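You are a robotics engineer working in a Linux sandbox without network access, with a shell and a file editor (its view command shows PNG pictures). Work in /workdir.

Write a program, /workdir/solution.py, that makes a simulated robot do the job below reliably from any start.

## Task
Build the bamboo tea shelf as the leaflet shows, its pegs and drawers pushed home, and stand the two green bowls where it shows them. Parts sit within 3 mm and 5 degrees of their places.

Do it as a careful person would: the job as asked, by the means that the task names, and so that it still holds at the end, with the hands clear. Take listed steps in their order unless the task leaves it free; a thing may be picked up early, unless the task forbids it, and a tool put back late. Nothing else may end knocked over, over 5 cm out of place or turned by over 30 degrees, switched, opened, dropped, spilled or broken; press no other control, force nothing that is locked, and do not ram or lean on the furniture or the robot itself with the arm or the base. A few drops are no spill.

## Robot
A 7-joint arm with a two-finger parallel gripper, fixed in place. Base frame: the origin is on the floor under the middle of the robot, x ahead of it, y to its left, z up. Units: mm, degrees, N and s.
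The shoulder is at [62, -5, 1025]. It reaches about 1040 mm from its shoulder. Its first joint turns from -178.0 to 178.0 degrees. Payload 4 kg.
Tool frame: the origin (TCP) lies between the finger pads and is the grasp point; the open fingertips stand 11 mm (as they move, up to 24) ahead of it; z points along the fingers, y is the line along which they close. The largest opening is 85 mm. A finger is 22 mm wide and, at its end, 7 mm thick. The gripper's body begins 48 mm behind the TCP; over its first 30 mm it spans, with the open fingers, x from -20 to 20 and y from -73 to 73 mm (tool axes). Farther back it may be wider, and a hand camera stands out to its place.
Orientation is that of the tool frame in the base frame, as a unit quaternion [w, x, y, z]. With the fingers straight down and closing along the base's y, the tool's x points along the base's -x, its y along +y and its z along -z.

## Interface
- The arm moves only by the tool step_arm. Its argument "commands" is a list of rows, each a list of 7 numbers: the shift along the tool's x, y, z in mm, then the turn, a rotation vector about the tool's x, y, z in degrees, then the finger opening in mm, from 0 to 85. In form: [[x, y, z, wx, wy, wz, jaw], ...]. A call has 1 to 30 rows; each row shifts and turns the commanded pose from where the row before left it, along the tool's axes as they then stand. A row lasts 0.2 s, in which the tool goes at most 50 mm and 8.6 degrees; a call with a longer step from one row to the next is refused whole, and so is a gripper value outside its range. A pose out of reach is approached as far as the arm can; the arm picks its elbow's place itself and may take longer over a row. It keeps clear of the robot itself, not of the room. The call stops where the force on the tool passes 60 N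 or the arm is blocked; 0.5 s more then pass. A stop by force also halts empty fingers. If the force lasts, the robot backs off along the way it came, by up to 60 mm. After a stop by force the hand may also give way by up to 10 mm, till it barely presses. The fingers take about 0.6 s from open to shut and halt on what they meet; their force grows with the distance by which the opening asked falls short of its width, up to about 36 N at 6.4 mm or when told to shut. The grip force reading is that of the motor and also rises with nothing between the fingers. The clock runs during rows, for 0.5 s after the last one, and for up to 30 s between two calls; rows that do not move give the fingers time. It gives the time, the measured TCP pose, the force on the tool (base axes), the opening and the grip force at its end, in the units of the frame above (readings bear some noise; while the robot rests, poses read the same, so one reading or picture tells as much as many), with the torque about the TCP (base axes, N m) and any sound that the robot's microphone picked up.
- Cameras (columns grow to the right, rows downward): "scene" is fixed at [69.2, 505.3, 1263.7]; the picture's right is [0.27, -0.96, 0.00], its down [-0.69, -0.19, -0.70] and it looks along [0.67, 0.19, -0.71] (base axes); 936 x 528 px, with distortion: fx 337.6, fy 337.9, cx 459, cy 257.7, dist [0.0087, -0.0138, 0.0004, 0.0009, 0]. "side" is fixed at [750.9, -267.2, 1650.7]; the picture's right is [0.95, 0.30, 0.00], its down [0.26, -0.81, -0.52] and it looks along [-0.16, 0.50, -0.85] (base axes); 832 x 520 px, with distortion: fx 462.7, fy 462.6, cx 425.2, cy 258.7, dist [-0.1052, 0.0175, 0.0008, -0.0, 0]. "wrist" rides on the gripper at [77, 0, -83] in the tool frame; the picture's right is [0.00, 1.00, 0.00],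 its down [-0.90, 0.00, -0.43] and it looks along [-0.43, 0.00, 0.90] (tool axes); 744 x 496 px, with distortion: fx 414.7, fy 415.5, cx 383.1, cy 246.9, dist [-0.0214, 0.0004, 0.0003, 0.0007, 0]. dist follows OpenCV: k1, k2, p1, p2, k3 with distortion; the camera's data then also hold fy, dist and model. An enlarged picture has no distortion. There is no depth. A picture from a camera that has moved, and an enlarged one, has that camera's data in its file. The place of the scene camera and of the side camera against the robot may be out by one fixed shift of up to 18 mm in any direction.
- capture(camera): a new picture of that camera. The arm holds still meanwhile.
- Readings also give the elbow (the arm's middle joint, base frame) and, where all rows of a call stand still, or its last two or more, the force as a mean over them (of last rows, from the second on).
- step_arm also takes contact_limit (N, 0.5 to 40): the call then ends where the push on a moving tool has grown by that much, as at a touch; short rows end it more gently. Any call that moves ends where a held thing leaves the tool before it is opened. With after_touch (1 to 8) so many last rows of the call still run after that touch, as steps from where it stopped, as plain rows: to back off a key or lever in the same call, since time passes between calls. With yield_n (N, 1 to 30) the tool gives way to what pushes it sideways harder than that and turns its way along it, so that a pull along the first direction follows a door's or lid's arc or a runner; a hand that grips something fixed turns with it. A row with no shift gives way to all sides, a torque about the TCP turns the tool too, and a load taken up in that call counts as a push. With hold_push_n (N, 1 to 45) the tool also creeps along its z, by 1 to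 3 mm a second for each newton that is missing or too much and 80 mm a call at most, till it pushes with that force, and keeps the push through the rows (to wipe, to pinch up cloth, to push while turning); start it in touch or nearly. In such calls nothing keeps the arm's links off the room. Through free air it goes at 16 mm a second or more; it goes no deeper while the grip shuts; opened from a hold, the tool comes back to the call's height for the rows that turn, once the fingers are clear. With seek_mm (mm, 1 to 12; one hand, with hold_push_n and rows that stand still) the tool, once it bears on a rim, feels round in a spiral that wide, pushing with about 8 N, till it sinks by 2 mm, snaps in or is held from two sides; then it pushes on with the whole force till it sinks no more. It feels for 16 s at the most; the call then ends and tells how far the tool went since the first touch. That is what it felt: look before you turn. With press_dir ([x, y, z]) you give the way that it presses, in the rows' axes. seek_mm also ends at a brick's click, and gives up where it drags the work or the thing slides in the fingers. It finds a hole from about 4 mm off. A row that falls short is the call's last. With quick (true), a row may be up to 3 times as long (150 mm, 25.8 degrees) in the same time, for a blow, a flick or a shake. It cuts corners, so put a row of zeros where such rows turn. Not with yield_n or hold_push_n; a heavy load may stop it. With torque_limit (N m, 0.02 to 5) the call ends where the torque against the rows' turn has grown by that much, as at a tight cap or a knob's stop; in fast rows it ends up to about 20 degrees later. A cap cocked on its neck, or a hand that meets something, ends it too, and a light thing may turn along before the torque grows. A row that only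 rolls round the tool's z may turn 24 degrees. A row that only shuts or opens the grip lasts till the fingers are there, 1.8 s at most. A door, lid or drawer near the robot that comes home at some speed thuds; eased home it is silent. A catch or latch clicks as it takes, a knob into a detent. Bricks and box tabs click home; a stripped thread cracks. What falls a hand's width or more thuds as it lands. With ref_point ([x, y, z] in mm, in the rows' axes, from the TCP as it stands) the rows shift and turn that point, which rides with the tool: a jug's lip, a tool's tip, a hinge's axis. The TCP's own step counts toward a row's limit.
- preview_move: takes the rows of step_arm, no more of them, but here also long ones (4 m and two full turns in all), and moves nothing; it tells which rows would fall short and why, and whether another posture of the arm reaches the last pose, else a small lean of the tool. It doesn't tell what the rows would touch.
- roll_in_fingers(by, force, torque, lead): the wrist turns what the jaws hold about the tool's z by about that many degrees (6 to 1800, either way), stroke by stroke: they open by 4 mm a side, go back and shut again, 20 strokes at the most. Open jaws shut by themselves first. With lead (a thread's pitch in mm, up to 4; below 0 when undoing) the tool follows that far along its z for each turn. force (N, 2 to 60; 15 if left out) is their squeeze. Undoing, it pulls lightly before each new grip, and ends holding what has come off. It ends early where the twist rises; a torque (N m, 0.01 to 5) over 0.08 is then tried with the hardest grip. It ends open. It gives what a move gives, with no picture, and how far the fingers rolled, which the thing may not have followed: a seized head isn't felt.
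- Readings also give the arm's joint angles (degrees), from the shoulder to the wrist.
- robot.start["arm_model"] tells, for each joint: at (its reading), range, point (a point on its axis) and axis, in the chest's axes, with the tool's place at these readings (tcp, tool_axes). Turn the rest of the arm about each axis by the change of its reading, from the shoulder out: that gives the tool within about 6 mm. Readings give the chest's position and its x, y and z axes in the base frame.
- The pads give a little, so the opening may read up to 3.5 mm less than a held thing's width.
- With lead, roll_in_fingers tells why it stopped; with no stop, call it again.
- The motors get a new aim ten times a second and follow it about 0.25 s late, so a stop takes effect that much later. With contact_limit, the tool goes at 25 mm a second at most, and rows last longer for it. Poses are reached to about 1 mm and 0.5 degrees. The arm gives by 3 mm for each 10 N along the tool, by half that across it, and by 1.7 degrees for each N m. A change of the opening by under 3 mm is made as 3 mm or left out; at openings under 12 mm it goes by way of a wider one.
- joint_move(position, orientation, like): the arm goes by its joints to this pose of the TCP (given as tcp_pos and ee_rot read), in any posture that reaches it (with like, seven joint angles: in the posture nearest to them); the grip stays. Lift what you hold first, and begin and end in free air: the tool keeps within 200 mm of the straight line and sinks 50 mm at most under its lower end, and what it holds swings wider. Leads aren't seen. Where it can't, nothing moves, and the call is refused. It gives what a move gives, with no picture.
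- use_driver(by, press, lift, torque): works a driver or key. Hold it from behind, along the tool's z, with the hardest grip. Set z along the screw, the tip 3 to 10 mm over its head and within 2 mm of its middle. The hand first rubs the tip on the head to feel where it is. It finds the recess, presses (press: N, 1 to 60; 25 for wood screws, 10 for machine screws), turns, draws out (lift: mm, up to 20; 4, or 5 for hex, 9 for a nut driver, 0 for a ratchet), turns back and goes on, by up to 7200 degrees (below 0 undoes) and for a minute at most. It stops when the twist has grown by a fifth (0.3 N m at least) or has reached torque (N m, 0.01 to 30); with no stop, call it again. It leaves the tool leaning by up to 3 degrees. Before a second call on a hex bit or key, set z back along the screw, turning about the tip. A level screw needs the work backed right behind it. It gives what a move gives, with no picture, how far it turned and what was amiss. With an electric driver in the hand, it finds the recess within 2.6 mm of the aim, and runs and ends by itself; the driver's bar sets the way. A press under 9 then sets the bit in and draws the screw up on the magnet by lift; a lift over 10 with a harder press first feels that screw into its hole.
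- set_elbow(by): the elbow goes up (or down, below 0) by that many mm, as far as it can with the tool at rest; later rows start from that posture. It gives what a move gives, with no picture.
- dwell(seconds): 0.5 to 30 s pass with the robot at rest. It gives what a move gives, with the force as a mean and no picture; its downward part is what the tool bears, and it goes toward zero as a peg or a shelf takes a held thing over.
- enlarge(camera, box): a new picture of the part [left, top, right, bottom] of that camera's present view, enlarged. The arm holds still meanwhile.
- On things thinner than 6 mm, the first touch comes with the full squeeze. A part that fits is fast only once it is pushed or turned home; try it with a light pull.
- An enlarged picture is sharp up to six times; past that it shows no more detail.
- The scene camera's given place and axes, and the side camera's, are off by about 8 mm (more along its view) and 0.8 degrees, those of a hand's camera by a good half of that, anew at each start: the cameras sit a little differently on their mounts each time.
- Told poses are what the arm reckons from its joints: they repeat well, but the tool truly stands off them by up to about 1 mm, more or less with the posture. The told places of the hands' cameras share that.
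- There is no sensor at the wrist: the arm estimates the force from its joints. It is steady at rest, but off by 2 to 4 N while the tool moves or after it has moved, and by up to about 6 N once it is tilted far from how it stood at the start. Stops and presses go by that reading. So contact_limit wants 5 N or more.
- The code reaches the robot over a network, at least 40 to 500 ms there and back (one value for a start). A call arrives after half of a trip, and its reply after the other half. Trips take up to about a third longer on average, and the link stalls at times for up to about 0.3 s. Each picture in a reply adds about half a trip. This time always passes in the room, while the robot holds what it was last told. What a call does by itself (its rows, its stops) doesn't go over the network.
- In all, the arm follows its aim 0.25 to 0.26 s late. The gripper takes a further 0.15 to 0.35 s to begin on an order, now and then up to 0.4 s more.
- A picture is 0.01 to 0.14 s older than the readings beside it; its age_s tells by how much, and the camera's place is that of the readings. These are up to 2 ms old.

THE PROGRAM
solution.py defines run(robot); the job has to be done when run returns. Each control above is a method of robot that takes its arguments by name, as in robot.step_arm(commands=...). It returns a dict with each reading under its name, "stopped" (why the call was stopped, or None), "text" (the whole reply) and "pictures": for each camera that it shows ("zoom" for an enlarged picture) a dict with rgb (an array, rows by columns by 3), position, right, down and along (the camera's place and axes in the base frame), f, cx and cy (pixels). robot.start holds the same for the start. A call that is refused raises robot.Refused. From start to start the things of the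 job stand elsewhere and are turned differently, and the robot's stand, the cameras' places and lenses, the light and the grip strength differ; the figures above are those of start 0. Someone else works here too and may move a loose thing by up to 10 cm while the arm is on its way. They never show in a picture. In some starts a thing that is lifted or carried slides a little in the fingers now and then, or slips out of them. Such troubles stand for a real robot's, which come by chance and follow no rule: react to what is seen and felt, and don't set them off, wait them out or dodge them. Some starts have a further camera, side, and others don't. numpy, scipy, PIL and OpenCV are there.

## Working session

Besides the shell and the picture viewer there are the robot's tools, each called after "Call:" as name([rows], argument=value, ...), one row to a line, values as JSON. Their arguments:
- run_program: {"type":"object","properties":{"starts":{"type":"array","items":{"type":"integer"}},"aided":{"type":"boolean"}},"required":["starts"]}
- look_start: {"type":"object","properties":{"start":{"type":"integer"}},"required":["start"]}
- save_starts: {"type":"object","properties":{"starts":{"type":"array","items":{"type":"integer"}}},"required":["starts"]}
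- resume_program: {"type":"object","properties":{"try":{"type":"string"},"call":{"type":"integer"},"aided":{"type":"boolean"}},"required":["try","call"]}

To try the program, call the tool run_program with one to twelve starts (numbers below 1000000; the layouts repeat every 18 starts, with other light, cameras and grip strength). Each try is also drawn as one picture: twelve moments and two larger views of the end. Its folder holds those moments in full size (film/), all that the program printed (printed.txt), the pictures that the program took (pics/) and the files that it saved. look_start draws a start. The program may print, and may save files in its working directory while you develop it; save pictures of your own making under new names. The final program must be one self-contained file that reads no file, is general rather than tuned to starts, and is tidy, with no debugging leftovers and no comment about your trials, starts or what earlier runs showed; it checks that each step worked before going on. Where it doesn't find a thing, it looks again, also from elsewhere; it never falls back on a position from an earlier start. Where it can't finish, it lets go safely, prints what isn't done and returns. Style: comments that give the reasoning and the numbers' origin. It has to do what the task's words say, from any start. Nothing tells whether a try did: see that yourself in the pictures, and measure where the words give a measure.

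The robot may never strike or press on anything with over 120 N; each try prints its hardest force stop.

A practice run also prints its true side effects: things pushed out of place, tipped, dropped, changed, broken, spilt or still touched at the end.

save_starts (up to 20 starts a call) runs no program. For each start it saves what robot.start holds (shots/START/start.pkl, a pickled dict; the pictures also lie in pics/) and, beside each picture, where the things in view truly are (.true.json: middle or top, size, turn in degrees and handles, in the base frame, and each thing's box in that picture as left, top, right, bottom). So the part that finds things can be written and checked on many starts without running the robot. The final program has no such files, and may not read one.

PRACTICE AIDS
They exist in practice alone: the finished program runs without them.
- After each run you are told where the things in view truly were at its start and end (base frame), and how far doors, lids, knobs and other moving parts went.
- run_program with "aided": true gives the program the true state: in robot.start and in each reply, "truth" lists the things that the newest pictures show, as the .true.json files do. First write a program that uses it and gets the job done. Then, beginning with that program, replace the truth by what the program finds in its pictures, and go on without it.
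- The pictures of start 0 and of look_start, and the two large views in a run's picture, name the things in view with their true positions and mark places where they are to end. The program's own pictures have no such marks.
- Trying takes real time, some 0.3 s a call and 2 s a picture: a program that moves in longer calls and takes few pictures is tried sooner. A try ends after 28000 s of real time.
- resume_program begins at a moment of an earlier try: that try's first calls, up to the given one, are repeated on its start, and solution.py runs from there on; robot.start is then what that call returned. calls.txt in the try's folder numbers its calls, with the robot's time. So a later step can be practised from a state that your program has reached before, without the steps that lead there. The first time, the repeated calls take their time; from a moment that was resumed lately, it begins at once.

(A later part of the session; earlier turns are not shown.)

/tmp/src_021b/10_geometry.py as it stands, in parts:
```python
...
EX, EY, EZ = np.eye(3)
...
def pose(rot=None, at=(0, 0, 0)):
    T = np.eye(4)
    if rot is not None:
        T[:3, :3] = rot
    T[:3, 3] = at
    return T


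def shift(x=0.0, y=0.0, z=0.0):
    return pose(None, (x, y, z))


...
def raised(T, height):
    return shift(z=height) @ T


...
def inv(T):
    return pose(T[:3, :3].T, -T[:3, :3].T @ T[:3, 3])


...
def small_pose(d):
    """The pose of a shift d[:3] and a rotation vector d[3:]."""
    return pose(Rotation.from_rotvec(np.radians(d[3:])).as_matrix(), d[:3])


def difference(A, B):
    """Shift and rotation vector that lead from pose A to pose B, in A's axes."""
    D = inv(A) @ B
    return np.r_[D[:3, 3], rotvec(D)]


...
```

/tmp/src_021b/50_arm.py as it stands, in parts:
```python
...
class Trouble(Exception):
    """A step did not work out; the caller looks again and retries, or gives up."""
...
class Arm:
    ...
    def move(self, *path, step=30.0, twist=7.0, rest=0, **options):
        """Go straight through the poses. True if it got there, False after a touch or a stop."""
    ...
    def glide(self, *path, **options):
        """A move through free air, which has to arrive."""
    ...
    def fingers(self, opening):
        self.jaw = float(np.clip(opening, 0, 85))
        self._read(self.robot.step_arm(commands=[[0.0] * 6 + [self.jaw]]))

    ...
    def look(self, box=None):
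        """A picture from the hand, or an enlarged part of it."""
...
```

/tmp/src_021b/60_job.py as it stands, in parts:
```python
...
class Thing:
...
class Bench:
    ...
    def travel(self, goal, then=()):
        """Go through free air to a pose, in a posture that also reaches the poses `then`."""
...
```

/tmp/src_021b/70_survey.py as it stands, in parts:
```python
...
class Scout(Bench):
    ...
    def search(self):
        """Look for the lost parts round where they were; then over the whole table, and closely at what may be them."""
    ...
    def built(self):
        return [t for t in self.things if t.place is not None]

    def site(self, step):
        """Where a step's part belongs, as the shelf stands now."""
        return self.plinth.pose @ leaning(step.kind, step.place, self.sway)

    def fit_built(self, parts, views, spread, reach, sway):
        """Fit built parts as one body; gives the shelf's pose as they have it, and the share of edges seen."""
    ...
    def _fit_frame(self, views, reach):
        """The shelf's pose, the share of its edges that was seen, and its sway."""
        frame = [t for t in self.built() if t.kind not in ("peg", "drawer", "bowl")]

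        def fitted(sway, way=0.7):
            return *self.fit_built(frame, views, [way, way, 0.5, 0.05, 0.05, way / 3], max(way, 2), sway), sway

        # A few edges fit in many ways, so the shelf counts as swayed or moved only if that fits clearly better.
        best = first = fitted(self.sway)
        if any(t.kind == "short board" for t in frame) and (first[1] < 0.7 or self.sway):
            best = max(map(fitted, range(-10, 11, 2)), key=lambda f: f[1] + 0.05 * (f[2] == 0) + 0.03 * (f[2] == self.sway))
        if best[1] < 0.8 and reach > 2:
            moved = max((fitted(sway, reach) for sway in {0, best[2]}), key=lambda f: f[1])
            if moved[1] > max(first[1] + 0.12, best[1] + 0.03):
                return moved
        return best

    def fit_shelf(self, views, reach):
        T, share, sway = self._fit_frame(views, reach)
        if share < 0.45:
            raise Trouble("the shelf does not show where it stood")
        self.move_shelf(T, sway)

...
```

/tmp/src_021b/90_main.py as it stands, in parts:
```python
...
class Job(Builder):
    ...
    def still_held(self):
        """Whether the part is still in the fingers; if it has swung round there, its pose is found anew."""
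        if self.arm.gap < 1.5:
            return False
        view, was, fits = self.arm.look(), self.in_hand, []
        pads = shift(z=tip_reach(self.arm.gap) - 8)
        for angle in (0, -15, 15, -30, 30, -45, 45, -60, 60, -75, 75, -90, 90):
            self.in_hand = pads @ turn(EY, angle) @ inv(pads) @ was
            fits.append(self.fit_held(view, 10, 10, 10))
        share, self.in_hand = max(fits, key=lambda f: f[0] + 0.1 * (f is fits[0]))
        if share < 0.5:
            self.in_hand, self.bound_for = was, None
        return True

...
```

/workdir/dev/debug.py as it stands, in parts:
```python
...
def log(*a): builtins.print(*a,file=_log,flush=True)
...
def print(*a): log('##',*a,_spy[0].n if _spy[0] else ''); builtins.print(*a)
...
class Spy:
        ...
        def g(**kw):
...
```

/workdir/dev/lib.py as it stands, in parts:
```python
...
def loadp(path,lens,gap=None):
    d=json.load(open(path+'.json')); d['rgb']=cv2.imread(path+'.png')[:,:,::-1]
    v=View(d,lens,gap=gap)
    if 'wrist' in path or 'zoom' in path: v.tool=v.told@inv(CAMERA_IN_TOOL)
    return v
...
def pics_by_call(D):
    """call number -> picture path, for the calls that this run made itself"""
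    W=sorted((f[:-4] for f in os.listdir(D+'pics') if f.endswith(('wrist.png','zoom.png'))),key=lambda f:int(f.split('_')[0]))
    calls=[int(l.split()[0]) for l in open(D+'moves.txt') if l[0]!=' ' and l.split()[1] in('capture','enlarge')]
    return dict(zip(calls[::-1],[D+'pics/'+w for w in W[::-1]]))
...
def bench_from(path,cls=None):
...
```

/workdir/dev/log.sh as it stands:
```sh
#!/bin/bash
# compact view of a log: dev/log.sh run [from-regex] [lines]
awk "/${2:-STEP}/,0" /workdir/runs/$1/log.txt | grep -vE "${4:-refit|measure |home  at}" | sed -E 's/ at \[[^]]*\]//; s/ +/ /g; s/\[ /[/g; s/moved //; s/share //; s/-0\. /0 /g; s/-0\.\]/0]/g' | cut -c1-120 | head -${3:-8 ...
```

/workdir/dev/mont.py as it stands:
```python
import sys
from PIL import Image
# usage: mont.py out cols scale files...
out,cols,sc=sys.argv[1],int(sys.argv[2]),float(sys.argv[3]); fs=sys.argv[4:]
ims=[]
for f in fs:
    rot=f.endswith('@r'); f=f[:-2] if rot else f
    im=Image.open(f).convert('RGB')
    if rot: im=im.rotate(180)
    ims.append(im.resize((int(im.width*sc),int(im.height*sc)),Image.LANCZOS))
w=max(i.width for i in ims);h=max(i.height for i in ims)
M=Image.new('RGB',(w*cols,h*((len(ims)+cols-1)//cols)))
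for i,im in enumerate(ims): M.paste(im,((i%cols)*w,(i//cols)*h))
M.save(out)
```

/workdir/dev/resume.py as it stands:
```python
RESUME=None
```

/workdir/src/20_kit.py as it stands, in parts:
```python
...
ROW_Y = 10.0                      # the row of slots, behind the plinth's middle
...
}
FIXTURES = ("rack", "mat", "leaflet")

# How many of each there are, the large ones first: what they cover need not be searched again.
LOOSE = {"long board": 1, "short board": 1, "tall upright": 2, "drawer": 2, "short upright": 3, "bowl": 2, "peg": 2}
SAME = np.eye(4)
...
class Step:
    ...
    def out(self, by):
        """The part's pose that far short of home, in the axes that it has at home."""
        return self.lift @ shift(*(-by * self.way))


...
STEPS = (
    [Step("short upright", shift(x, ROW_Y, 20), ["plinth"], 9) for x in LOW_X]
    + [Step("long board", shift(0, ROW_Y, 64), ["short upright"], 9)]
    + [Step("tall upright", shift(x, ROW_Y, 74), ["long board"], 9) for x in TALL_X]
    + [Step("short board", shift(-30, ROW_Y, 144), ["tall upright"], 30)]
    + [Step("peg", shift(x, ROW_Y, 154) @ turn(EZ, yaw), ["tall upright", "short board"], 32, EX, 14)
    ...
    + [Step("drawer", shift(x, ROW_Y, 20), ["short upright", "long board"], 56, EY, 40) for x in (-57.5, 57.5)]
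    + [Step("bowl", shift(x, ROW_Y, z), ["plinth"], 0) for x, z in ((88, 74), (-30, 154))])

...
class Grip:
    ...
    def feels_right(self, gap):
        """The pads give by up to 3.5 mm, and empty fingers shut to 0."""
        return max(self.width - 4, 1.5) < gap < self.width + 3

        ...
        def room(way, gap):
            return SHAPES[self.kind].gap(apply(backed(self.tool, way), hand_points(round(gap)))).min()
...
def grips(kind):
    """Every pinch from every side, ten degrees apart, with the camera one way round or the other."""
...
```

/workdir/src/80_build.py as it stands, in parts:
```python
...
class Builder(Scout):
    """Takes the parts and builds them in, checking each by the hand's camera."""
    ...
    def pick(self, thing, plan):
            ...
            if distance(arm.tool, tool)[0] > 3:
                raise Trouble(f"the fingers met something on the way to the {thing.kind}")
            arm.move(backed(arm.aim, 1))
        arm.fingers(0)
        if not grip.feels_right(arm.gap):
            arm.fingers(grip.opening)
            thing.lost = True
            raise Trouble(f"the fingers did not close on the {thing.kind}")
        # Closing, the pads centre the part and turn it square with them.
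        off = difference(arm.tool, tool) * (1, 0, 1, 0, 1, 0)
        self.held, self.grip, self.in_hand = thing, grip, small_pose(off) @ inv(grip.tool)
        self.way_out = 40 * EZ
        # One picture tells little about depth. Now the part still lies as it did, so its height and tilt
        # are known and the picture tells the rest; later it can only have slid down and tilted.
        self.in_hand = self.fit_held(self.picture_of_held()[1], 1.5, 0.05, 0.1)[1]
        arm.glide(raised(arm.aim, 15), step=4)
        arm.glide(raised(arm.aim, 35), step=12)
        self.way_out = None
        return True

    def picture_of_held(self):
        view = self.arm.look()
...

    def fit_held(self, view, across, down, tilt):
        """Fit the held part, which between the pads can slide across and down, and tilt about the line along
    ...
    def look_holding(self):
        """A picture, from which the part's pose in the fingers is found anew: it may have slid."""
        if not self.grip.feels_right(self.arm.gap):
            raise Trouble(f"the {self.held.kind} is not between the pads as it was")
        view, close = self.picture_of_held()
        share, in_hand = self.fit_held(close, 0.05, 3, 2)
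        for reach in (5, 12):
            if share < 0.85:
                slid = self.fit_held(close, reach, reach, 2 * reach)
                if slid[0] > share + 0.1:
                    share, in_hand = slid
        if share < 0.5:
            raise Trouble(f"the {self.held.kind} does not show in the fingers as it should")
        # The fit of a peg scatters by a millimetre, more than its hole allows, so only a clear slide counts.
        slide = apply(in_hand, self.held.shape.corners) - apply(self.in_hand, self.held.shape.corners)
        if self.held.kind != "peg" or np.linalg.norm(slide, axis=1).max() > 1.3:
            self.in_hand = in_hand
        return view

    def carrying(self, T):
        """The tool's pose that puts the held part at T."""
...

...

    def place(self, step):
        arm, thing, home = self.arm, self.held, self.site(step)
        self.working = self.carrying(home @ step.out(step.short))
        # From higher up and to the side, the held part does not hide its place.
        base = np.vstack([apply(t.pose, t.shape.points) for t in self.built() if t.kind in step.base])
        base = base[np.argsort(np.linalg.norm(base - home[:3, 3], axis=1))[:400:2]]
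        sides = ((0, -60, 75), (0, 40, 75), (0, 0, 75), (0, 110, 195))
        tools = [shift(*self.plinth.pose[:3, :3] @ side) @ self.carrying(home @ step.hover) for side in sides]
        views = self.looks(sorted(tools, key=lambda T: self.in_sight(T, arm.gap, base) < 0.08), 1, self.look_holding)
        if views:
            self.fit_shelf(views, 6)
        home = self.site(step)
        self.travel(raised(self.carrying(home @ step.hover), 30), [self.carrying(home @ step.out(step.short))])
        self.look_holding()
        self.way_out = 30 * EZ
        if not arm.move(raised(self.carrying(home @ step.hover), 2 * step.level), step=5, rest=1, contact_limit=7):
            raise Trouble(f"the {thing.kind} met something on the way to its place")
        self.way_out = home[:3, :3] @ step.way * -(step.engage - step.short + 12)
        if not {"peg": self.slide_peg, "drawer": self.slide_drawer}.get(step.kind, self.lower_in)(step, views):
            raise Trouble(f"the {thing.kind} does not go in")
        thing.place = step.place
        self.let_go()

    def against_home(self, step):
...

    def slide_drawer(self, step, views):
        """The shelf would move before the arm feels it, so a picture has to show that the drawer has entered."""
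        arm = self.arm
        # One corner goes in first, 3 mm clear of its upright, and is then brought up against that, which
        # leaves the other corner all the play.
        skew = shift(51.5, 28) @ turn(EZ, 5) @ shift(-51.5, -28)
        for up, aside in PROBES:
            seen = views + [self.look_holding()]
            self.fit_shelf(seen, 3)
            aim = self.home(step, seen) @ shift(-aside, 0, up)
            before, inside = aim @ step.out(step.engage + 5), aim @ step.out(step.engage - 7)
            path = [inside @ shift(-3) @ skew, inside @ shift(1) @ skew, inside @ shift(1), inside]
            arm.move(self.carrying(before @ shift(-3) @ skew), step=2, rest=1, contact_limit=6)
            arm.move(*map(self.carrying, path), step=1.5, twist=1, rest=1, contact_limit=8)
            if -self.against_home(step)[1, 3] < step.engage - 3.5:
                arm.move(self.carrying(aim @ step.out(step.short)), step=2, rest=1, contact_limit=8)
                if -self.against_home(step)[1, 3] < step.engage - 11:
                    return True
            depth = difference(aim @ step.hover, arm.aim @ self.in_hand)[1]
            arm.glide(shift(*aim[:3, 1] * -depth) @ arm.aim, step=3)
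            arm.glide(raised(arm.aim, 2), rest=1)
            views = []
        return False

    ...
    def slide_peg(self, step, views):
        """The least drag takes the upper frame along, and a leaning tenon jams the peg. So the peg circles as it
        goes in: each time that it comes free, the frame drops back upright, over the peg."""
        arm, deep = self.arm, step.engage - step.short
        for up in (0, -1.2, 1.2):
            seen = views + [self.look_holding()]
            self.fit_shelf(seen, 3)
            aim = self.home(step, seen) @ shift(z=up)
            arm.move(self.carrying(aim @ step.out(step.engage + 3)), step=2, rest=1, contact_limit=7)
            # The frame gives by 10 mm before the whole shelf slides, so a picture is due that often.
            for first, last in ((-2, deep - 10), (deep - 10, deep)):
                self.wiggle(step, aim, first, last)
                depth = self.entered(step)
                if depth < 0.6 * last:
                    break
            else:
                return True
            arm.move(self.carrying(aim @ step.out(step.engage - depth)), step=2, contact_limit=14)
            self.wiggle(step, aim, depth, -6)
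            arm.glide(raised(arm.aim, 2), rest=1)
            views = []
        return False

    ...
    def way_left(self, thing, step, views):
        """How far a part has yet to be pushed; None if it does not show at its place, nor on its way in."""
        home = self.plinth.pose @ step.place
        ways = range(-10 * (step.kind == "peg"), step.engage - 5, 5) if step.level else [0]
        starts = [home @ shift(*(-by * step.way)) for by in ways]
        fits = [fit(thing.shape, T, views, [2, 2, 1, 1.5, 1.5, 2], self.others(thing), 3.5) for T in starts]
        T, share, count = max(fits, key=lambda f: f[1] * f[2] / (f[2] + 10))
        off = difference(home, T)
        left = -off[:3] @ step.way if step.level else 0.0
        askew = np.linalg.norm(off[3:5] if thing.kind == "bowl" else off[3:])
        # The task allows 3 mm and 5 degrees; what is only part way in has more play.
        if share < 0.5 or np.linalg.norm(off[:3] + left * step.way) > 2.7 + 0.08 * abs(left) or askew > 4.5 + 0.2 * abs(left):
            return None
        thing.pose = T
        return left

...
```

```bash
cd /workdir && cat > /tmp/t_slip.py <<'E'
exec(open('/workdir/dev/lib.py').read())
import re
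for D in sorted(glob.glob('/workdir/runs/02[0-3]_start*/')):
    try: P=pics_by_call(D); B=bench_from(D+('state7.pkl' if os.path.exists(D+'state7.pkl') else 'state8.pkl'))
    except Exception as e: continue
    gaps={}; g=85
    for l in open(D+'moves.txt'):
        m=re.match(r'(\d+) .*gap=(\S+)',l)
        if m: g=float(m[2]) if m[2]!='None' else g; gaps[int(m[1])]=g
    seqs=[]; cur=None
    for l in open(D+'log.txt'):
        if 'PICK peg' in l:
            m=re.search(r'grip \[(.*?)\] (\S+) \[(.*?)\]',l); cur=[(np.array(m[1].split(),float),float(m[2]),np.array(m[3].split(),float))]; seqs.append(cur)
        elif 'PICK' in l or 'Trouble' in l or 'way_left [' in l or 'ENTERED' in l: cur=None
        m=re.search(r'fit_held.*pic (\d+)',l)
        if m and cur is not None and int(m[1]) not in cur[1:]: cur.append(int(m[1]))
    for s in seqs:
        if len(s)<3: continue
        p,w,x=s[0]; B.grip=min((g for g in grips('peg') if g.width==w and g.tool[2,2]<0.5),key=lambda g:np.linalg.norm(g.tool[:3,3]-p)+20*np.linalg.norm(g.tool[:3,0]-x))
        B.held=Thing('peg',SAME); B.in_hand=inv(B.grip.tool); keep=B.things; B.things=[]
        V=[loadp(P[c],B.arm.lens,gaps[c]) for c in s[1:5]]
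        sh,B.in_hand=B.fit_held(V[0],1.5,0.05,0.1); out=[]
        for v in V[1:]:
            a=B.fit_held(v,0.05,3,0.1); b=B.fit_held(v,0.05,3,2)
            da,db=difference(B.in_hand,a[1]),difference(B.in_hand,b[1])
            out.append(f'z{da[2]:5.1f} s{a[0]:.2f} | z{db[2]:5.1f} t{db[4]:5.1f} s{b[0]:.2f}')
        print(D[14:-1].ljust(12),s[1],f'{sh:.2f}','  ||  '.join(out[::2])); B.things=keep
E
python3 /tmp/t_slip.py
```

```text
020_start16  280 0.97 z  0.0 s0.87 | z -1.0 t  2.5 s0.97  ||  z -1.0 s0.93 | z -0.9 t  2.2 s0.98
020_start16  347 0.97 z  0.2 s0.95 | z  0.3 t  0.7 s0.94
020_start16  370 0.96 z  1.0 s0.93 | z  1.1 t -0.7 s0.93  ||  z  1.0 s0.95 | z  1.0 t -0.4 s0.94
020_start4   289 1.00 z  0.7 s0.99 | z  0.6 t -0.6 s0.99  ||  z  0.7 s0.94 | z  0.7 t -0.7 s0.94
020_start4   368 0.93 z  0.8 s0.98 | z  0.6 t  1.4 s0.98  ||  z  0.1 s0.89 | z  0.1 t  0.2 s0.89
020_start8   370 0.89 z  1.3 s0.95 | z  1.3 t  0.5 s0.95  ||  z  1.4 s0.94 | z  0.4 t  2.9 s0.99
020_start8   431 0.96 z  1.1 s1.00 | z  1.3 t -1.0 s1.00  ||  z  1.0 s0.98 | z  1.2 t -0.9 s0.99
020_start8   487 1.00 z  1.3 s1.00 | z  1.1 t -0.6 s1.00
020_start8   597 0.88 z -0.2 s0.82 | z -0.2 t -0.3 s0.82
020_start8   630 0.99 z  1.1 s0.87 | z  1.7 t -0.7 s0.89
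020_start8   653 0.93 z -0.4 s0.99 | z -0.6 t  1.3 s1.00  ||  z -0.4 s0.96 | z -0.7 t  1.2 s0.99
021_start1   278 0.99 z -0.7 s0.93 | z -0.5 t  2.4 s1.00  ||  z  1.0 s0.97 | z  0.7 t -0.7 s0.92
021_start1   351 0.96 z  0.2 s0.96 | z -0.6 t  3.2 s1.00  ||  z  0.2 s0.93 | z -0.6 t  3.1 s0.98
021_start3   341 0.89 z  1.5 s0.93 | z  0.5 t  2.7 s0.99  ||  z  1.5 s0.97 | z  1.0 t  1.1 s0.96
021_start3   415 0.95 z  0.8 s0.95 | z  0.8 t  0.2 s0.95  ||  z  0.8 s0.97 | z  0.5 t -2.3 s1.00
021_start7   296 1.00 z -0.4 s0.83 | z -0.2 t  2.0 s0.96  ||  z -0.5 s0.80 | z -0.2 t  2.4 s0.90
021_start7   393 0.96 z -1.7 s0.93 | z -1.3 t  2.9 s0.96  ||  z -1.0 s0.89 | z -1.4 t  2.8 s0.92
021_start8   277 0.95 z -0.1 s0.91 | z -1.4 t  3.2 s0.99  ||  z -0.5 s0.97 | z -0.5 t  0.7 s0.94
022_start7   288 0.91 z  0.1 s0.88 | z  0.4 t  2.6 s0.93  ||  z  0.4 s0.90 | z  0.5 t  2.6 s0.97
022_start7   353 0.98 z  0.5 s0.92 | z  0.4 t  0.5 s0.92  ||  z  0.4 s0.92 | z  0.3 t  0.4 s0.92
023_start10  332 0.99 z -2.0 s0.96 | z -2.0 t  0.3 s0.96  ||  z -2.2 s0.98 | z -2.2 t  0.3 s0.98
023_start10  407 0.88 z -1.6 s0.91 | z -2.1 t  2.2 s0.92  ||  z -1.6 s0.90 | z -2.0 t  2.1 s0.96
023_start11  281 0.93 z -0.3 s0.96 | z -0.4 t  1.9 s0.98  ||  z -0.2 s0.90 | z -0.2 t  1.7 s0.95
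023_start11  347 0.94 z  0.4 s0.94 | z  0.4 t -1.2 s0.91  ||  z  0.3 s0.96 | z  0.4 t -1.0 s0.95
023_start5   285 0.98 z -1.0 s0.91 | z -0.7 t  2.6 s0.99  ||  z -1.1 s0.91 | z -0.8 t  2.6 s1.00
023_start5   395 0.98 z  0.5 s1.00 | z  0.9 t -1.9 s0.99  ||  z  0.3 s0.97 | z  0.9 t -2.0 s1.00
023_start9   277 0.93 z -0.6 s0.97 | z -0.4 t  1.8 s1.00  ||  z -0.6 s0.94 | z -0.4 t  1.9 s0.99
023_start9   341 0.91 z  0.9 s0.99 | z  0.9 t  0.1 s0.99  ||  z  0.7 s1.00 | z  0.9 t -0.6 s1.00
```

```bash
cd /workdir && python3 - <<'E'
p='src/80_build.py'; s=open(p).read()
def rep(a,b):
    global s
    assert s.count(a)==1,(s.count(a),a)
    s=s.replace(a,b)
rep('''        # The fit of a peg scatters by a millimetre, more than its hole allows, so only a clear slide counts.
''','''        # The fit of a peg scatters by more than its hole allows, so only a clear slide counts.
''')
rep("np.linalg.norm(slide, axis=1).max() > 1.3:","np.linalg.norm(slide, axis=1).max() > 2.2:")
rep('''    def place(self, step):
''','''    def standing(self, close, base):
        """Find the held part's pose in the fingers while it rests on the level of a pose. One picture tells little
        about depth; with the part's height and tilt known, it tells the rest."""
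        flat = difference(base, close.tool @ self.in_hand) * (1, 1, 0, 0, 0, 1)
        self.in_hand = inv(close.tool) @ base @ small_pose(flat)
        self.in_hand = self.fit_held(close, 2, 0.05, 0.1)[1]

    def retake_peg(self, step):
        """Pictures tell a peg's height and tilt in the fingers less well than its hole asks. So lay it flat on the
        short board, behind its tenon, and take it anew."""
        arm, tool = self.arm, self.carrying(self.site(step) @ shift(50))
        opening = self.grip.width + 9
        if min(self.room(raised(tool, up), opening) for up in (0, 10, 20)) < 0.3:
            return
        self.travel(raised(tool, 35), [tool])
        self.way_out = 35 * EZ
        arm.glide(raised(tool, 14), step=8)
        arm.move(tool, step=2, rest=1, contact_limit=6)
        arm.fingers(opening)
        arm.fingers(0)
        if not self.grip.feels_right(arm.gap):
            raise Trouble("the fingers did not close on the peg")
        self.standing(self.picture_of_held()[1], self.site(step))
        arm.glide(raised(arm.aim, 35), step=6)
        self.way_out = None

    def place(self, step):
''')
rep('''            self.fit_shelf(views, 6)
        home = self.site(step)
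''','''            self.fit_shelf(views, 6)
        if step.kind == "peg":
            self.retake_peg(step)
        home = self.site(step)
''')
rep('''            raise Trouble(f"the {thing.kind} does not go in")
        thing.place''','''            raise Trouble(f"the {thing.kind} does not go in")
        if step.kind == "bowl":
            self.centre_bowl(step)
        thing.place''')
rep('''    def slide_drawer(self, step, views):''','''    def centre_bowl(self, step):
        """Nothing guides a bowl to its place, so once it stands, it is shifted till a picture shows it there."""
        arm = self.arm
        arm.move(rest=2)
        for _ in range(3):
            view, close = self.picture_of_held()
            home = self.home(step, [view])
            self.standing(close, home)
            miss = home[:3, :2] @ difference(home, view.tool @ self.in_hand)[:2]
            if np.linalg.norm(miss) < 0.8:
                return
            goal = shift(*-miss) @ arm.aim
            arm.move(raised(arm.aim, 2), raised(goal, 2), goal, step=1, rest=1, contact_limit=8)

    def slide_drawer(self, step, views):''')
rep('''            aim = self.home(step, seen) @ shift(z=up)
''','''            # The height is the one at which the peg was taken anew.
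            aim = self.home(step, seen)
            aim[2, 3] = self.site(step)[2, 3] + up
''')
rep("for up in (0, -1.2, 1.2):","for up in (0, 1.2, -1.2):")
rep('''        # Closing, the pads centre the part and turn it square with them.
''','''        # Closing, the pads centre the part and turn it square with them; it still lies as it did.
''')
rep('''        # One picture tells little about depth. Now the part still lies as it did, so its height and tilt
        # are known and the picture tells the rest; later it can only have slid down and tilted.
        self.in_hand = self.fit_held(self.picture_of_held()[1], 1.5, 0.05, 0.1)[1]
''','''        # One picture tells little about depth. Now the part's height and tilt are known and the picture
        # tells the rest; later it can only have slid down and tilted.
        self.in_hand = self.fit_held(self.picture_of_held()[1], 1.5, 0.05, 0.1)[1]
''')
rep('''        """Find the held part's pose in the fingers while it rests on the level of a pose. One picture tells little
        about depth; with the part's height and tilt known, it tells the rest."""''','''        """Find the held part's pose in the fingers while it rests level with a pose, which gives its height and tilt."""''')
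rep('''        # The task allows 3 mm and 5 degrees; what is only part way in has more play.
        if share < 0.5 or np.linalg.norm(off[:3] + left * step.way) > 2.7 + 0.08 * abs(left) or askew > 4.5 + 0.2 * abs(left):''',
'''        # The task allows 3 mm and 5 degrees. What no joint holds is judged more strictly, and what is only
        # part way in has more play.
        allowed = (2.7 if step.engage else 2.3) + 0.08 * abs(left)
        if share < 0.5 or np.linalg.norm(off[:3] + left * step.way) > allowed or askew > 4.5 + 0.2 * abs(left):''')
open(p,'w').write(s)
p='src/90_main.py'; s=open(p).read()
rep('''        view, was, fits = self.arm.look(), self.in_hand, []
''','''        view, was = self.arm.look(), self.in_hand
        fits = [self.fit_held(view, 0.05, 3, 2)]
''')
open(p,'w').write(s)
E
cat >> dev/debug.py <<'E'
_st=Builder.standing
def _st2(self,close,base):
    a=np.round(difference(base,close.tool@self.in_hand),1); _st(self,close,base); log('   STANDING',self.held.kind,a,np.round(difference(base,close.tool@self.in_hand),1),self.arm.robot.n)
Builder.standing=_st2
E
echo "RESUME=('023_start5',7,271)" > dev/resume.py; dev/build.sh dev/debug.py dev/resume.py dev/exp5.py
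```

```text
built
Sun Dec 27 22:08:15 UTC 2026
```

Call:
resume_program(try="023_start5", call=271)

```text
start 5: the program ran to its end; ended at 1223 s after 407 calls; force stops 0; side effects: none; picture: runs/024_start5/film.png
truly, at the start (base frame, mm): shelf plinth middle [463.0, -236.0, 745.0], turned -88.0 degrees; short upright middle [438.0, 70.0, 770.0], turned -90.0 degrees; short upright middle [438.0, 24.0, 770.0], turned -90.0 degrees; short upright middle [438.0, -22.0, 770.0], turned -90.0 degrees; tall upright middle [438.0, 162.0, 793.0], turned -90.0 degrees; tall upright middle [438.0, 116.0, 793.0], turned -90.0 degrees; long shelf board middle [435.0, -454.0, 751.0], turned -2.0 degrees; short shelf board middle [387.0, -540.0, 751.0], turned -2.0 degrees; locking peg middle [315.0, 141.0, 746.0], turned 91.0 degrees; small tea drawer middle [393.0, -681.0, 759.0], turned 163.0 degrees; locking peg middle [292.0, 9.0, 746.0], turned 100.0 degrees; small tea drawer middle [714.0, -613.0, 751.0], turned 68.0 degrees; celadon tea bowl middle [516.0, 144.0, 754.0], turned 21.0 degrees; celadon tea bowl middle [565.0, -86.0, 746.0], turned -62.0 degrees; second shelf parts board middle [432.0, -546.0, 738.0], turned -92.0 degrees
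truly, at the end (base frame, mm): shelf plinth middle [463.0, -236.0, 745.0], turned -88.0 degrees; short upright middle [474.0, -235.0, 772.0], turned 92.0 degrees; short upright middle [479.0, -350.0, 772.0], turned 93.0 degrees; short upright middle [469.0, -120.0, 772.0], turned 92.0 degrees; tall upright middle [476.0, -265.0, 849.0], turned -88.0 degrees; tall upright middle [471.0, -145.0, 849.0], turned -87.0 degrees; long shelf board middle [474.0, -235.0, 799.0], turned -88.0 degrees; short shelf board middle [474.0, -205.0, 879.0], turned 92.0 degrees; locking peg middle [471.0, -148.0, 892.0], turned -88.0 degrees; small tea drawer middle [462.0, -178.0, 771.0], turned -88.0 degrees; locking peg middle [476.0, -261.0, 892.0], turned 92.0 degrees; small tea drawer middle [467.0, -293.0, 771.0], turned -87.0 degrees; celadon tea bowl middle [477.0, -323.0, 820.0], turned 156.0 degrees; celadon tea bowl middle [473.0, -203.0, 900.0], turned 128.0 degrees
The tea shelf is built and the bowls stand on it.
```

```bash
cd /workdir; dev/log.sh 024_start5 'STEP 7' 400 'STOP touch|way_left (peg|drawer|bowl)|frame|home|fitted' | awk '/STEP 9/{s=1} /STEP 11/{s=0} !s' | cut -c1-100 | head -70
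```

```text
STEP 7 peg 271 t 130
 PICK peg [313. 141. 746.] cost 0.6 grip [-12. 0. 28.] 16 [1. 0 0.] lean 1 0 271
 fit004 fit_held [-0.5 -0.2 0. -0.1 0 0. ] 0.96 n 98 pic 285
 fit005 fit_held [0. -0.1 -1.4 0.1 1.2 0. ] 0.89 n 94 pic 292
 fit007 fit_held [0.5 -0.3 0. -0.1 0 -0.1] 0.97 n 88 pic 300
 STANDING peg [49.7 0.9 -0.4 0 0. 0.1] [50.2 1.2 0. -0.1 0. 0.2] 300
 fit008 fit_held [0. 0.2 -1.2 -0.1 1.4 -0.2] 0.91 n 93 pic 305
 fit009 fit_held [0. 0.1 0.1 0 0. -0.2] 0.95 n 84 pic 308
 ENTERED -1.4 nominal [8.4 0.7 1.3 0.1 -0.1 -0.2] F [0.9 1. 2.4] 312
 fit012 fit_held [0. 0.1 0 -0.1 0.7 0 ] 0.96 n 86 pic 317
 SWAY 2 317
 ENTERED 8.9 nominal [10.5 0.1 0.8 0. 0.1 -0.1] F [1.2 2. 0. ] 321
 ENTERED 21.0 nominal [20.4 -0.2 0.9 0. -0.1 -0.1] F [-0.5 0.3 0.5] 324
 SWAY 0 334
 MEASURE peg [-10.7 0.4 -0.4 0.2 -0.1 -0.6]
 MEASURE peg [0.3 0.4 -0.3 0.1 -0.3 -0.3]
STEP 8 peg 354 t 212
 PICK peg [291. 7. 745.] cost 1.8 grip [-20. 0. 29.] 16 [0.9 0 0.3] lean 19 20 354
 fit041 fit_held [-0.9 -0.2 0 -0.3 0.1 0 ] 0.98 n 107 pic 367
 fit042 fit_held [0. 0. -0.2 -0.3 1.4 -0.1] 0.98 n 106 pic 373
 fit046 fit_held [-0.1 0.1 0 0. 0.1 0.1] 1.00 n 107 pic 381
 STANDING peg [49.9 -0.5 0.8 0 -0.2 0 ] [49.8 -0.6 0.1 0. -0.1 -0.1] 381
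 fit047 fit_held [0 0 -0.6 -0.2 1.4 0.1] 0.99 n 106 pic 386
 fit048 fit_held [0. 0 -0.6 -0.1 1.4 0.1] 1.00 n 106 pic 389
 ENTERED 7.7 nominal [7.3 -0.4 0.6 0. 0.2 0.3] F [0.8 -0.6 -0.9] 393
 ENTERED 17.2 nominal [17.8 -0.3 0.9 0. 0.2 0.3] F [1.6 0.6 -2.3] 396
 MEASURE peg [-14.2 -0.4 -0.4 0.3 1.1 0. ]
 MEASURE peg [0.2 -0.5 -0.4 -0.1 0.6 -0.1]
STEP 11 bowl 569 t 417
 PICK bowl [515. 145. 756.] cost -0.3 grip [0 0. 39.] 49.5 [-1. 0. 0] lean 0 0 569
 fit180 fit_held [0.7 -0.1 0. -0.4 0 0.3] 0.93 n 105 pic 582
 fit181 fit_held [0 0 0.4 0.2 0.7 0.2] 0.89 n 105 pic 589
 fit184 fit_held [0 0 0. 0.2 -0.1 -0.3] 0.90 n 103 pic 593
 fit185 fit_held [0 0. 0. -0.1 0. 0.3] 0.89 n 104 pic 597
 fit189 fit_held [0 0 0 0.1 -0.1 0.1] 0.88 n 104 pic 601
 way_left [-1.2 0.2 1. 0.1 0.4 0. ] F [-0.7 -0.1 0.3]
 fit193 fit_held [-0.2 0.1 0 -0.3 0.1 -0.2] 0.81 n 107 pic 604
 STANDING bowl [-1.1 0.2 1. 0.1 0.4 0. ] [-1.3 -0.1 0.1 -0.3 -0.1 0.3] 604
 fit195 fit_held [-0.1 -0.2 0 0. 0.1 0.4] 0.80 n 106 pic 607
 STANDING bowl [0.4 -0.1 0.2 -0.3 -0.1 0.2] [0.3 0.1 0.1 0. -0.1 -0.1] 607
 MEASURE bowl [-0.6 -1.1 0. 0.2 0.4 -0.2]
STEP 12 bowl 617 t 459
 PICK bowl [564. -85. 748.] cost -0.3 grip [0 0. 39.] 49.5 [-1. 0. 0] lean 3 0 617
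 fit201 fit_held [1. -0.3 0. 0.4 0.1 0.4] 0.97 n 104 pic 631
 fit202 fit_held [0 0 0.2 0.1 0.4 -0.1] 0.83 n 101 pic 638
 fit203 fit_held [1.2 0.3 -2.7 -0.8 -1.1 -0.2] 0.78 n 98 pic 638
 fit204 fit_held [-0.5 0 0.6 0. -0.3 0.3] 0.82 n 100 pic 638
 fit206 fit_held [0 0 0. 0 -0.1 -0.3] 0.93 n 102 pic 642
 fit207 fit_held [0 0. 0.1 0 0.1 0 ] 0.95 n 102 pic 646
 fit210 fit_held [0 0. 0 -0.1 -0.1 0.1] 0.95 n 102 pic 650
 way_left [0.7 -0.6 1.2 0.1 -0.2 -0.2] F [-0.1 2.3 1.2]
 fit214 fit_held [-0.5 0.1 0 -0.6 0. -0.1] 0.85 n 103 pic 653
 STANDING bowl [0.7 -0.5 1.2 0.1 -0.2 -0.2] [1.2 -0.2 0.1 0.6 0. -0.1] 653
 fit216 fit_held [0. -0.3 0 -0.2 0 0.1] 0.91 n 102 pic 656
 STANDING bowl [-0.1 -0.5 0 0.6 0. -0.1] [-0.1 -0.7 0.1 0.2 0 -0.1] 656
 MEASURE bowl [-1.7 -0.4 0.4 0.3 0.1 -0.1]
INSPECT 667
 MEASURE peg [-0.1 0.4 0. 0.4 0.1 -0.2]
 MEASURE peg [0.1 -0.6 -0.4 -0.5 0.3 0. ]
 MEASURE drawer [-0.4 -0.6 0.1 -0.5 -0.1 0.4]
 MEASURE drawer [-0.6 -0.7 -0.5 -1. 0.4 0 ]
 MEASURE bowl [-0.3 -0.8 0.1 0.5 -0.3 0. ]
 MEASURE bowl [-1.6 -0.6 0.8 0.3 0.3 0.1]
 after inspect: done [0, 1, 2, 3, 4, 5, 6, 7, 8, 9, 10, 11, 12] lost []
## The tea shelf is built and the bowls stand on it. 678
```

```bash
cd /workdir && awk '/^646 /,/^660 /' runs/024_start5/moves.txt | grep -vE 'capture|enlarge' | sed -E 's/ q=.* F=/ F=/; s/ M=.* gap/ gap/' | cut -c1-170; dev/log.sh 024_start5 'STEP 12' 400 'STOP touch|fitted|fit_held' | head -16 | cut -c1-100; python3 dev/mont.py /tmp/m.png 2 1 runs/024_start5/fits/{213,214,215,216}.jpg
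```

```text
647 step_arm rows=3 {} t=1161.0 p=[472.2, -203.7, 926.3] F=[0.3, -0.1, -0.3] gap=49.3 gf=27.0 j=[-54.2, 33.7, -43.8, 94.0, 26.3, 62.2, 95.2] 
   off [ 0.2 -0.6 -1.1] [-0.1 -0.  -0.3] True
648 step_arm rows=4 {'contact_limit': 6} t=1162.7 p=[472.3, -203.6, 924.1] F=[-0.1, 2.3, 1.2] gap=49.3 gf=26.5 j=[-54.1, 33.8, -43.7, 94.2, 26.4, 61.9, 95.2] STOP
   off [ 0.3 -0.5 -0. ] [-0.1 -0.  -0.2] False
651 step_arm rows=2 {} t=1164.7 p=[472.3, -203.6, 924.1] F=[-0.2, 2.2, 1.1] gap=49.3 gf=27.2 j=[-54.1, 33.8, -43.7, 94.2, 26.4, 61.8, 95.2] 
   off [ 0.3 -0.5 -0. ] [-0.1 -0.  -0.2] True
654 step_arm rows=7 {'contact_limit': 8} t=1167.5 p=[472.2, -202.5, 924.2] F=[0.7, -0.8, -0.3] gap=49.3 gf=26.4 j=[-54.0, 33.7, -43.6, 94.4, 26.3, 61.8, 95.0] 
   off [ 0.1 -0.6  0.1] [-0.1  0.  -0.2] True
657 step_arm rows=1 {} t=1169.7 p=[472.3, -202.5, 924.2] F=[0.9, -0.8, -0.4] gap=66.6 gf=0.0 j=[-54.0, 33.8, -43.6, 94.3, 26.3, 61.8, 95.0] 
658 step_arm rows=4 {} t=1171.2 p=[472.4, -202.0, 949.4] F=[0.3, -0.4, -2.4] gap=66.6 gf=0.1 j=[-54.6, 32.0, -44.6, 92.0, 24.7, 65.4, 96.4] 
   off [ 0.5 -0.3  0.3] [-0.1 -0.1 -0.2] True
659 step_arm rows=3 {} t=1172.5 p=[471.5, -201.4, 1004.2] F=[1.5, 0.4, -1.0] gap=66.6 gf=0.1 j=[-55.3, 28.7, -46.1, 85.9, 21.6, 73.7, 99.3] 
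   off [ 0.1 -0.2  0.1] [-0.1 -0.1 -0. ] True
660 preview_move rows=22 {} t=None p=None F=None gap=None gf=None j=None 
STEP 12 bowl 617 t 459
 PICK bowl [564. -85. 748.] cost -0.3 grip [0 0. 39.] 49.5 [-1. 0. 0] lean 3 0 617
 fit205 frame [-0.2 -0.3 0.8 -0.2 0.1 0.2] 0.83 n 398 pic 637
 fit208 frame [-0.5 0.5 0.4 -0.2 0.1 0 ] 0.80 n 501 pic 645
 fit209 home [0 -0.8 0 0. 0. 0 ] 1.00 n 35 pic 645
 fit211 frame [-0.1 0.6 0.9 0 0 -0.1] 0.83 n 155 pic 649
 fit212 home [0. 0. 0. 0. 0. 0.] 0.00 n 0 pic 649
 way_left [0.7 -0.6 1.2 0.1 -0.2 -0.2] F [-0.1 2.3 1.2]
 fit213 home [0. 0. 0. 0. 0. 0.] 0.00 n 0 pic 652
 STANDING bowl [0.7 -0.5 1.2 0.1 -0.2 -0.2] [1.2 -0.2 0.1 0.6 0. -0.1] 653
 fit215 home [0. 0. 0. 0. 0. 0.] 0.00 n 0 pic 655
 STANDING bowl [-0.1 -0.5 0 0.6 0. -0.1] [-0.1 -0.7 0.1 0.2 0 -0.1] 656
 fit217 frame [1.4 -0.7 0.4 -0.2 0 -0.1] 0.79 n 524 pic 663
 fit218 frame [1.6 -0.7 0.5 -0.2 -0.1 -0.1] 0.80 n 525 pic 663
 fit219 frame [0.3 -1. -0.1 -0.2 0.2 0 ] 0.86 n 554 pic 667
 fit220 way_left bowl [-1.7 -0.4 0.4 0.3 0.1 -0.1] 0.97 n 253 pic 667
```

View /tmp/m.png

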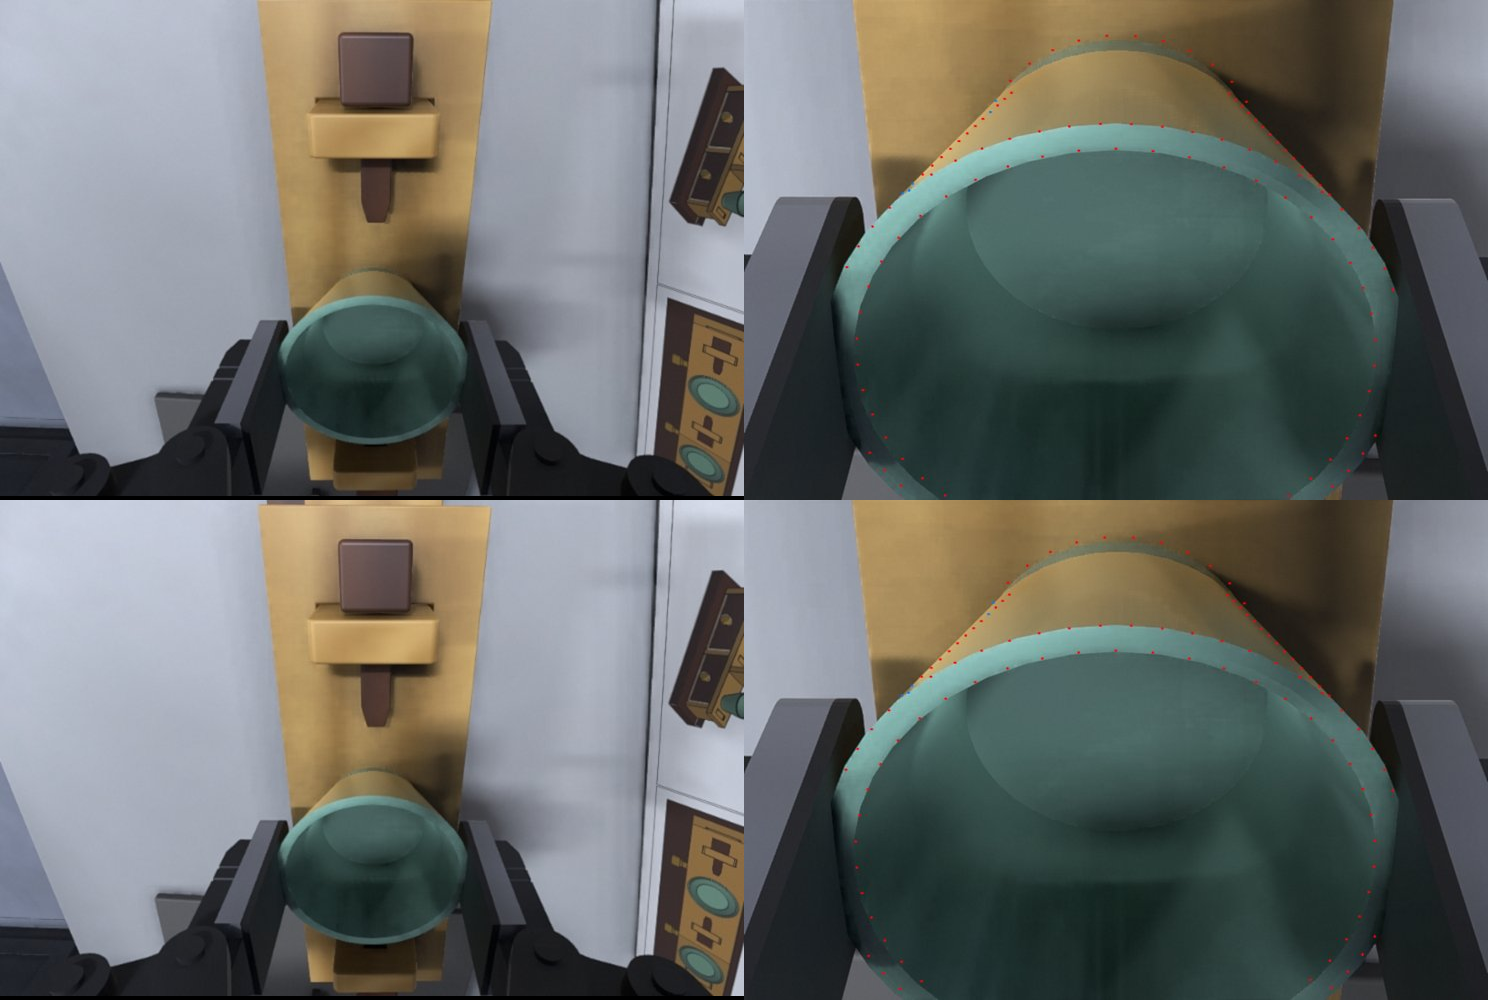

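```bash
cd /workdir && sed -i 's/np.linalg.norm(slide, axis=1).max() > 2.2:/np.linalg.norm(slide, axis=1).max() > 3:/' src/80_build.py && cat > /tmp/t_bowl.py <<'E'
exec(open('/workdir/dev/lib.py').read())
import re
FR=['plinth','short upright','long board','tall upright','short board']
res=[]
for r in ('021_start1','021_start3','023_start5','023_start9','023_start10','023_start11','024_start5'):
    D=f'/workdir/runs/{r}/'; P=pics_by_call(D); k=None; last=None; seen=set()
    for l in open(D+'log.txt'):
        if l.startswith('STEP'): k=int(l.split()[1])
        if l.startswith('INSPECT'): k=None
        m=re.search(r'fit_held.*pic (\d+)',l)
        if m: last=int(m[1])
        m=re.search(r'way_left bowl.*moved \[(.*)\]',l)
        if m and k and k>=11 and k not in seen:
            seen.add(k); meas=np.array(m[1].split(),float)[:2]; step=STEPS[k]
            B=bench_from(D+f'state{k}.pkl'); B.held=[t for t in B.things if t.kind=='bowl' and t.place is None][0]
            v,z=loadp(P[last-1],B.arm.lens,49.3),loadp(P[last],B.arm.lens,49.3); B.grip=grips('bowl')[0]
            out=[]
            for kinds,sp in ((['plinth'],[.7,.7,.5]),(FR,[.7,.7,.5]),(FR,[1.5,1.5,1]),(FR+['peg'],[1.5,1.5,1]),(FR[1:],[1.5,1.5,1])):
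                B.in_hand=inv(v.tool)@B.plinth.pose@step.place; B.in_hand=B.fit_held(z,2,1,1)[1]
                T,s=B.fit_built([t for t in B.built() if t.kind in kinds],[v],sp+[.05,.05,.3],2.5,0); home=T@step.place
                B.standing(z,home); B.standing(z,home); e=difference(home,v.tool@B.in_hand)[:2]; out.append(meas-e)
            res.append(out); print(r,k,'cam',np.round((inv(home)@v.pose)[:2,3]),meas,*[np.round(o,1) for o in out])
res=np.array(res); print('mean',res.mean(0).round(2).tolist(),'\nrms',np.sqrt((res**2).sum(2).mean(0)))
E
python3 /tmp/t_bowl.py
```

```text
021_start1 11 cam [75.  3.] [-1.3 -1.2] [-0.3 -0.1] [-0.3  0.4] [-0.3  0.4] [-0.3  0.4] [-0.4 -0. ]
021_start1 12 cam [32. 19.] [-0.5 -0.2] [-0.1  1.2] [-0.6  0.8] [-0.6  0.6] [-0.8  1.2] [-0.6  0.7]
021_start3 11 cam [78. -2.] [-1.1 -1.1] [-0.3 -0.4] [-0.3 -0.2] [-0.3 -0.2] [-0.3 -0.2] [-0.3 -0.1]
021_start3 12 cam [21. -3.] [-0.1 -0.6] [ 0.6 -0.5] [-0.3  0. ] [-0.3  0.1] [-0.3  0.2] [-0.3  0. ]
023_start5 11 cam [77. -0.] [-0.9  0.3] [ 0.2 -0.9] [-0. -0.] [-0. -0.] [-0. -0.] [0.1 0.2]
023_start5 12 cam [-77.  -1.] [ 0.3 -0.8] [-0.3 -0.5] [0.7 0.3] [0.7 0.2] [ 0.6 -0.2] [0.7 0.2]
023_start9 11 cam [73.  0.] [-1.9 -0.9] [-0.6 -0.7] [-0.4 -0.1] [-0.4 -0. ] [-0.4 -0. ] [-0.4  0.1]
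023_start9 12 cam [71. 48.] [-0.7 -0.8] [ 0.3 -0.6] [0.4 0.6] [0.4 0.6] [0.5 0.8] [0.3 0.6]
023_start10 11 cam [78.  1.] [-0.6 -0.2] [ 0.2 -0.8] [ 0.2 -0.2] [ 0.2 -0.2] [ 0.2 -0.2] [0.2 0.4]
023_start10 12 cam [-80.  -0.] [ 0.9 -0.2] [-0.4 -1.1] [ 0.3 -0.3] [ 0.3 -0.3] [ 0.2 -0.4] [ 0.3 -0.3]
023_start11 11 cam [79. -9.] [-1.9 -0.9] [-0.8 -1.3] [-0.4  0.7] [-0.5 -0.4] [-0.5 -0.4] [-0.4  0.9]
023_start11 12 cam [84. 43.] [-2.4 -2.6] [-0.5 -1.7] [-0.3 -0.5] [-0.3 -0.6] [-0.1 -0.7] [-0.2 -0.7]
024_start5 11 cam [80. -2.] [-0.6 -1.1] [-0.9 -1.2] [-0.7 -0.4] [-0.7 -0.4] [-0.7 -0.4] [-0.7  0.2]
024_start5 12 cam [-80.   0.] [-1.7 -0.4] [-0.7 -0.2] [0.5 0.4] [0.5 0.3] [0.4 0.5] [0.5 0.5]
mean [[-0.25, -0.63], [-0.1, 0.11], [-0.1, 0.01], [-0.11, 0.03], [-0.08, 0.18]] 
rms [1.05 0.61 0.57 0.66 0.61]
```

```bash
cd /workdir && python3 - <<'E'
def edit(p,*pairs):
    s=open(p).read()
    for a,b in pairs:
        assert s.count(a)==1,(s.count(a),a)
        s=s.replace(a,b)
    open(p,'w').write(s)
edit('src/20_kit.py',('FIXTURES = ("rack", "mat", "leaflet")\n','FIXTURES = ("rack", "mat", "leaflet")\nFRAME = ("plinth", "short upright", "long board", "tall upright", "short board")\n'),
 ('shift(x, ROW_Y, z), ["plinth"], 0)','shift(x, ROW_Y, z), FRAME, 0)'))
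edit('src/70_survey.py',('if t.kind not in ("peg", "drawer", "bowl")]','if t.kind in FRAME]'))
E
cat > dev/ed.py <<'E'
def edit(p,*pairs):
    p='/workdir/src/'+p; s=open(p).read()
    for a,b in pairs:
        assert s.count(a)==1,(s.count(a),a)
        s=s.replace(a,b)
    open(p,'w').write(s)
E
echo "RESUME=None" > dev/resume.py; dev/build.sh dev/debug.py dev/resume.py dev/exp5.py
```

```text
built
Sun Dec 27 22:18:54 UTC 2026
```

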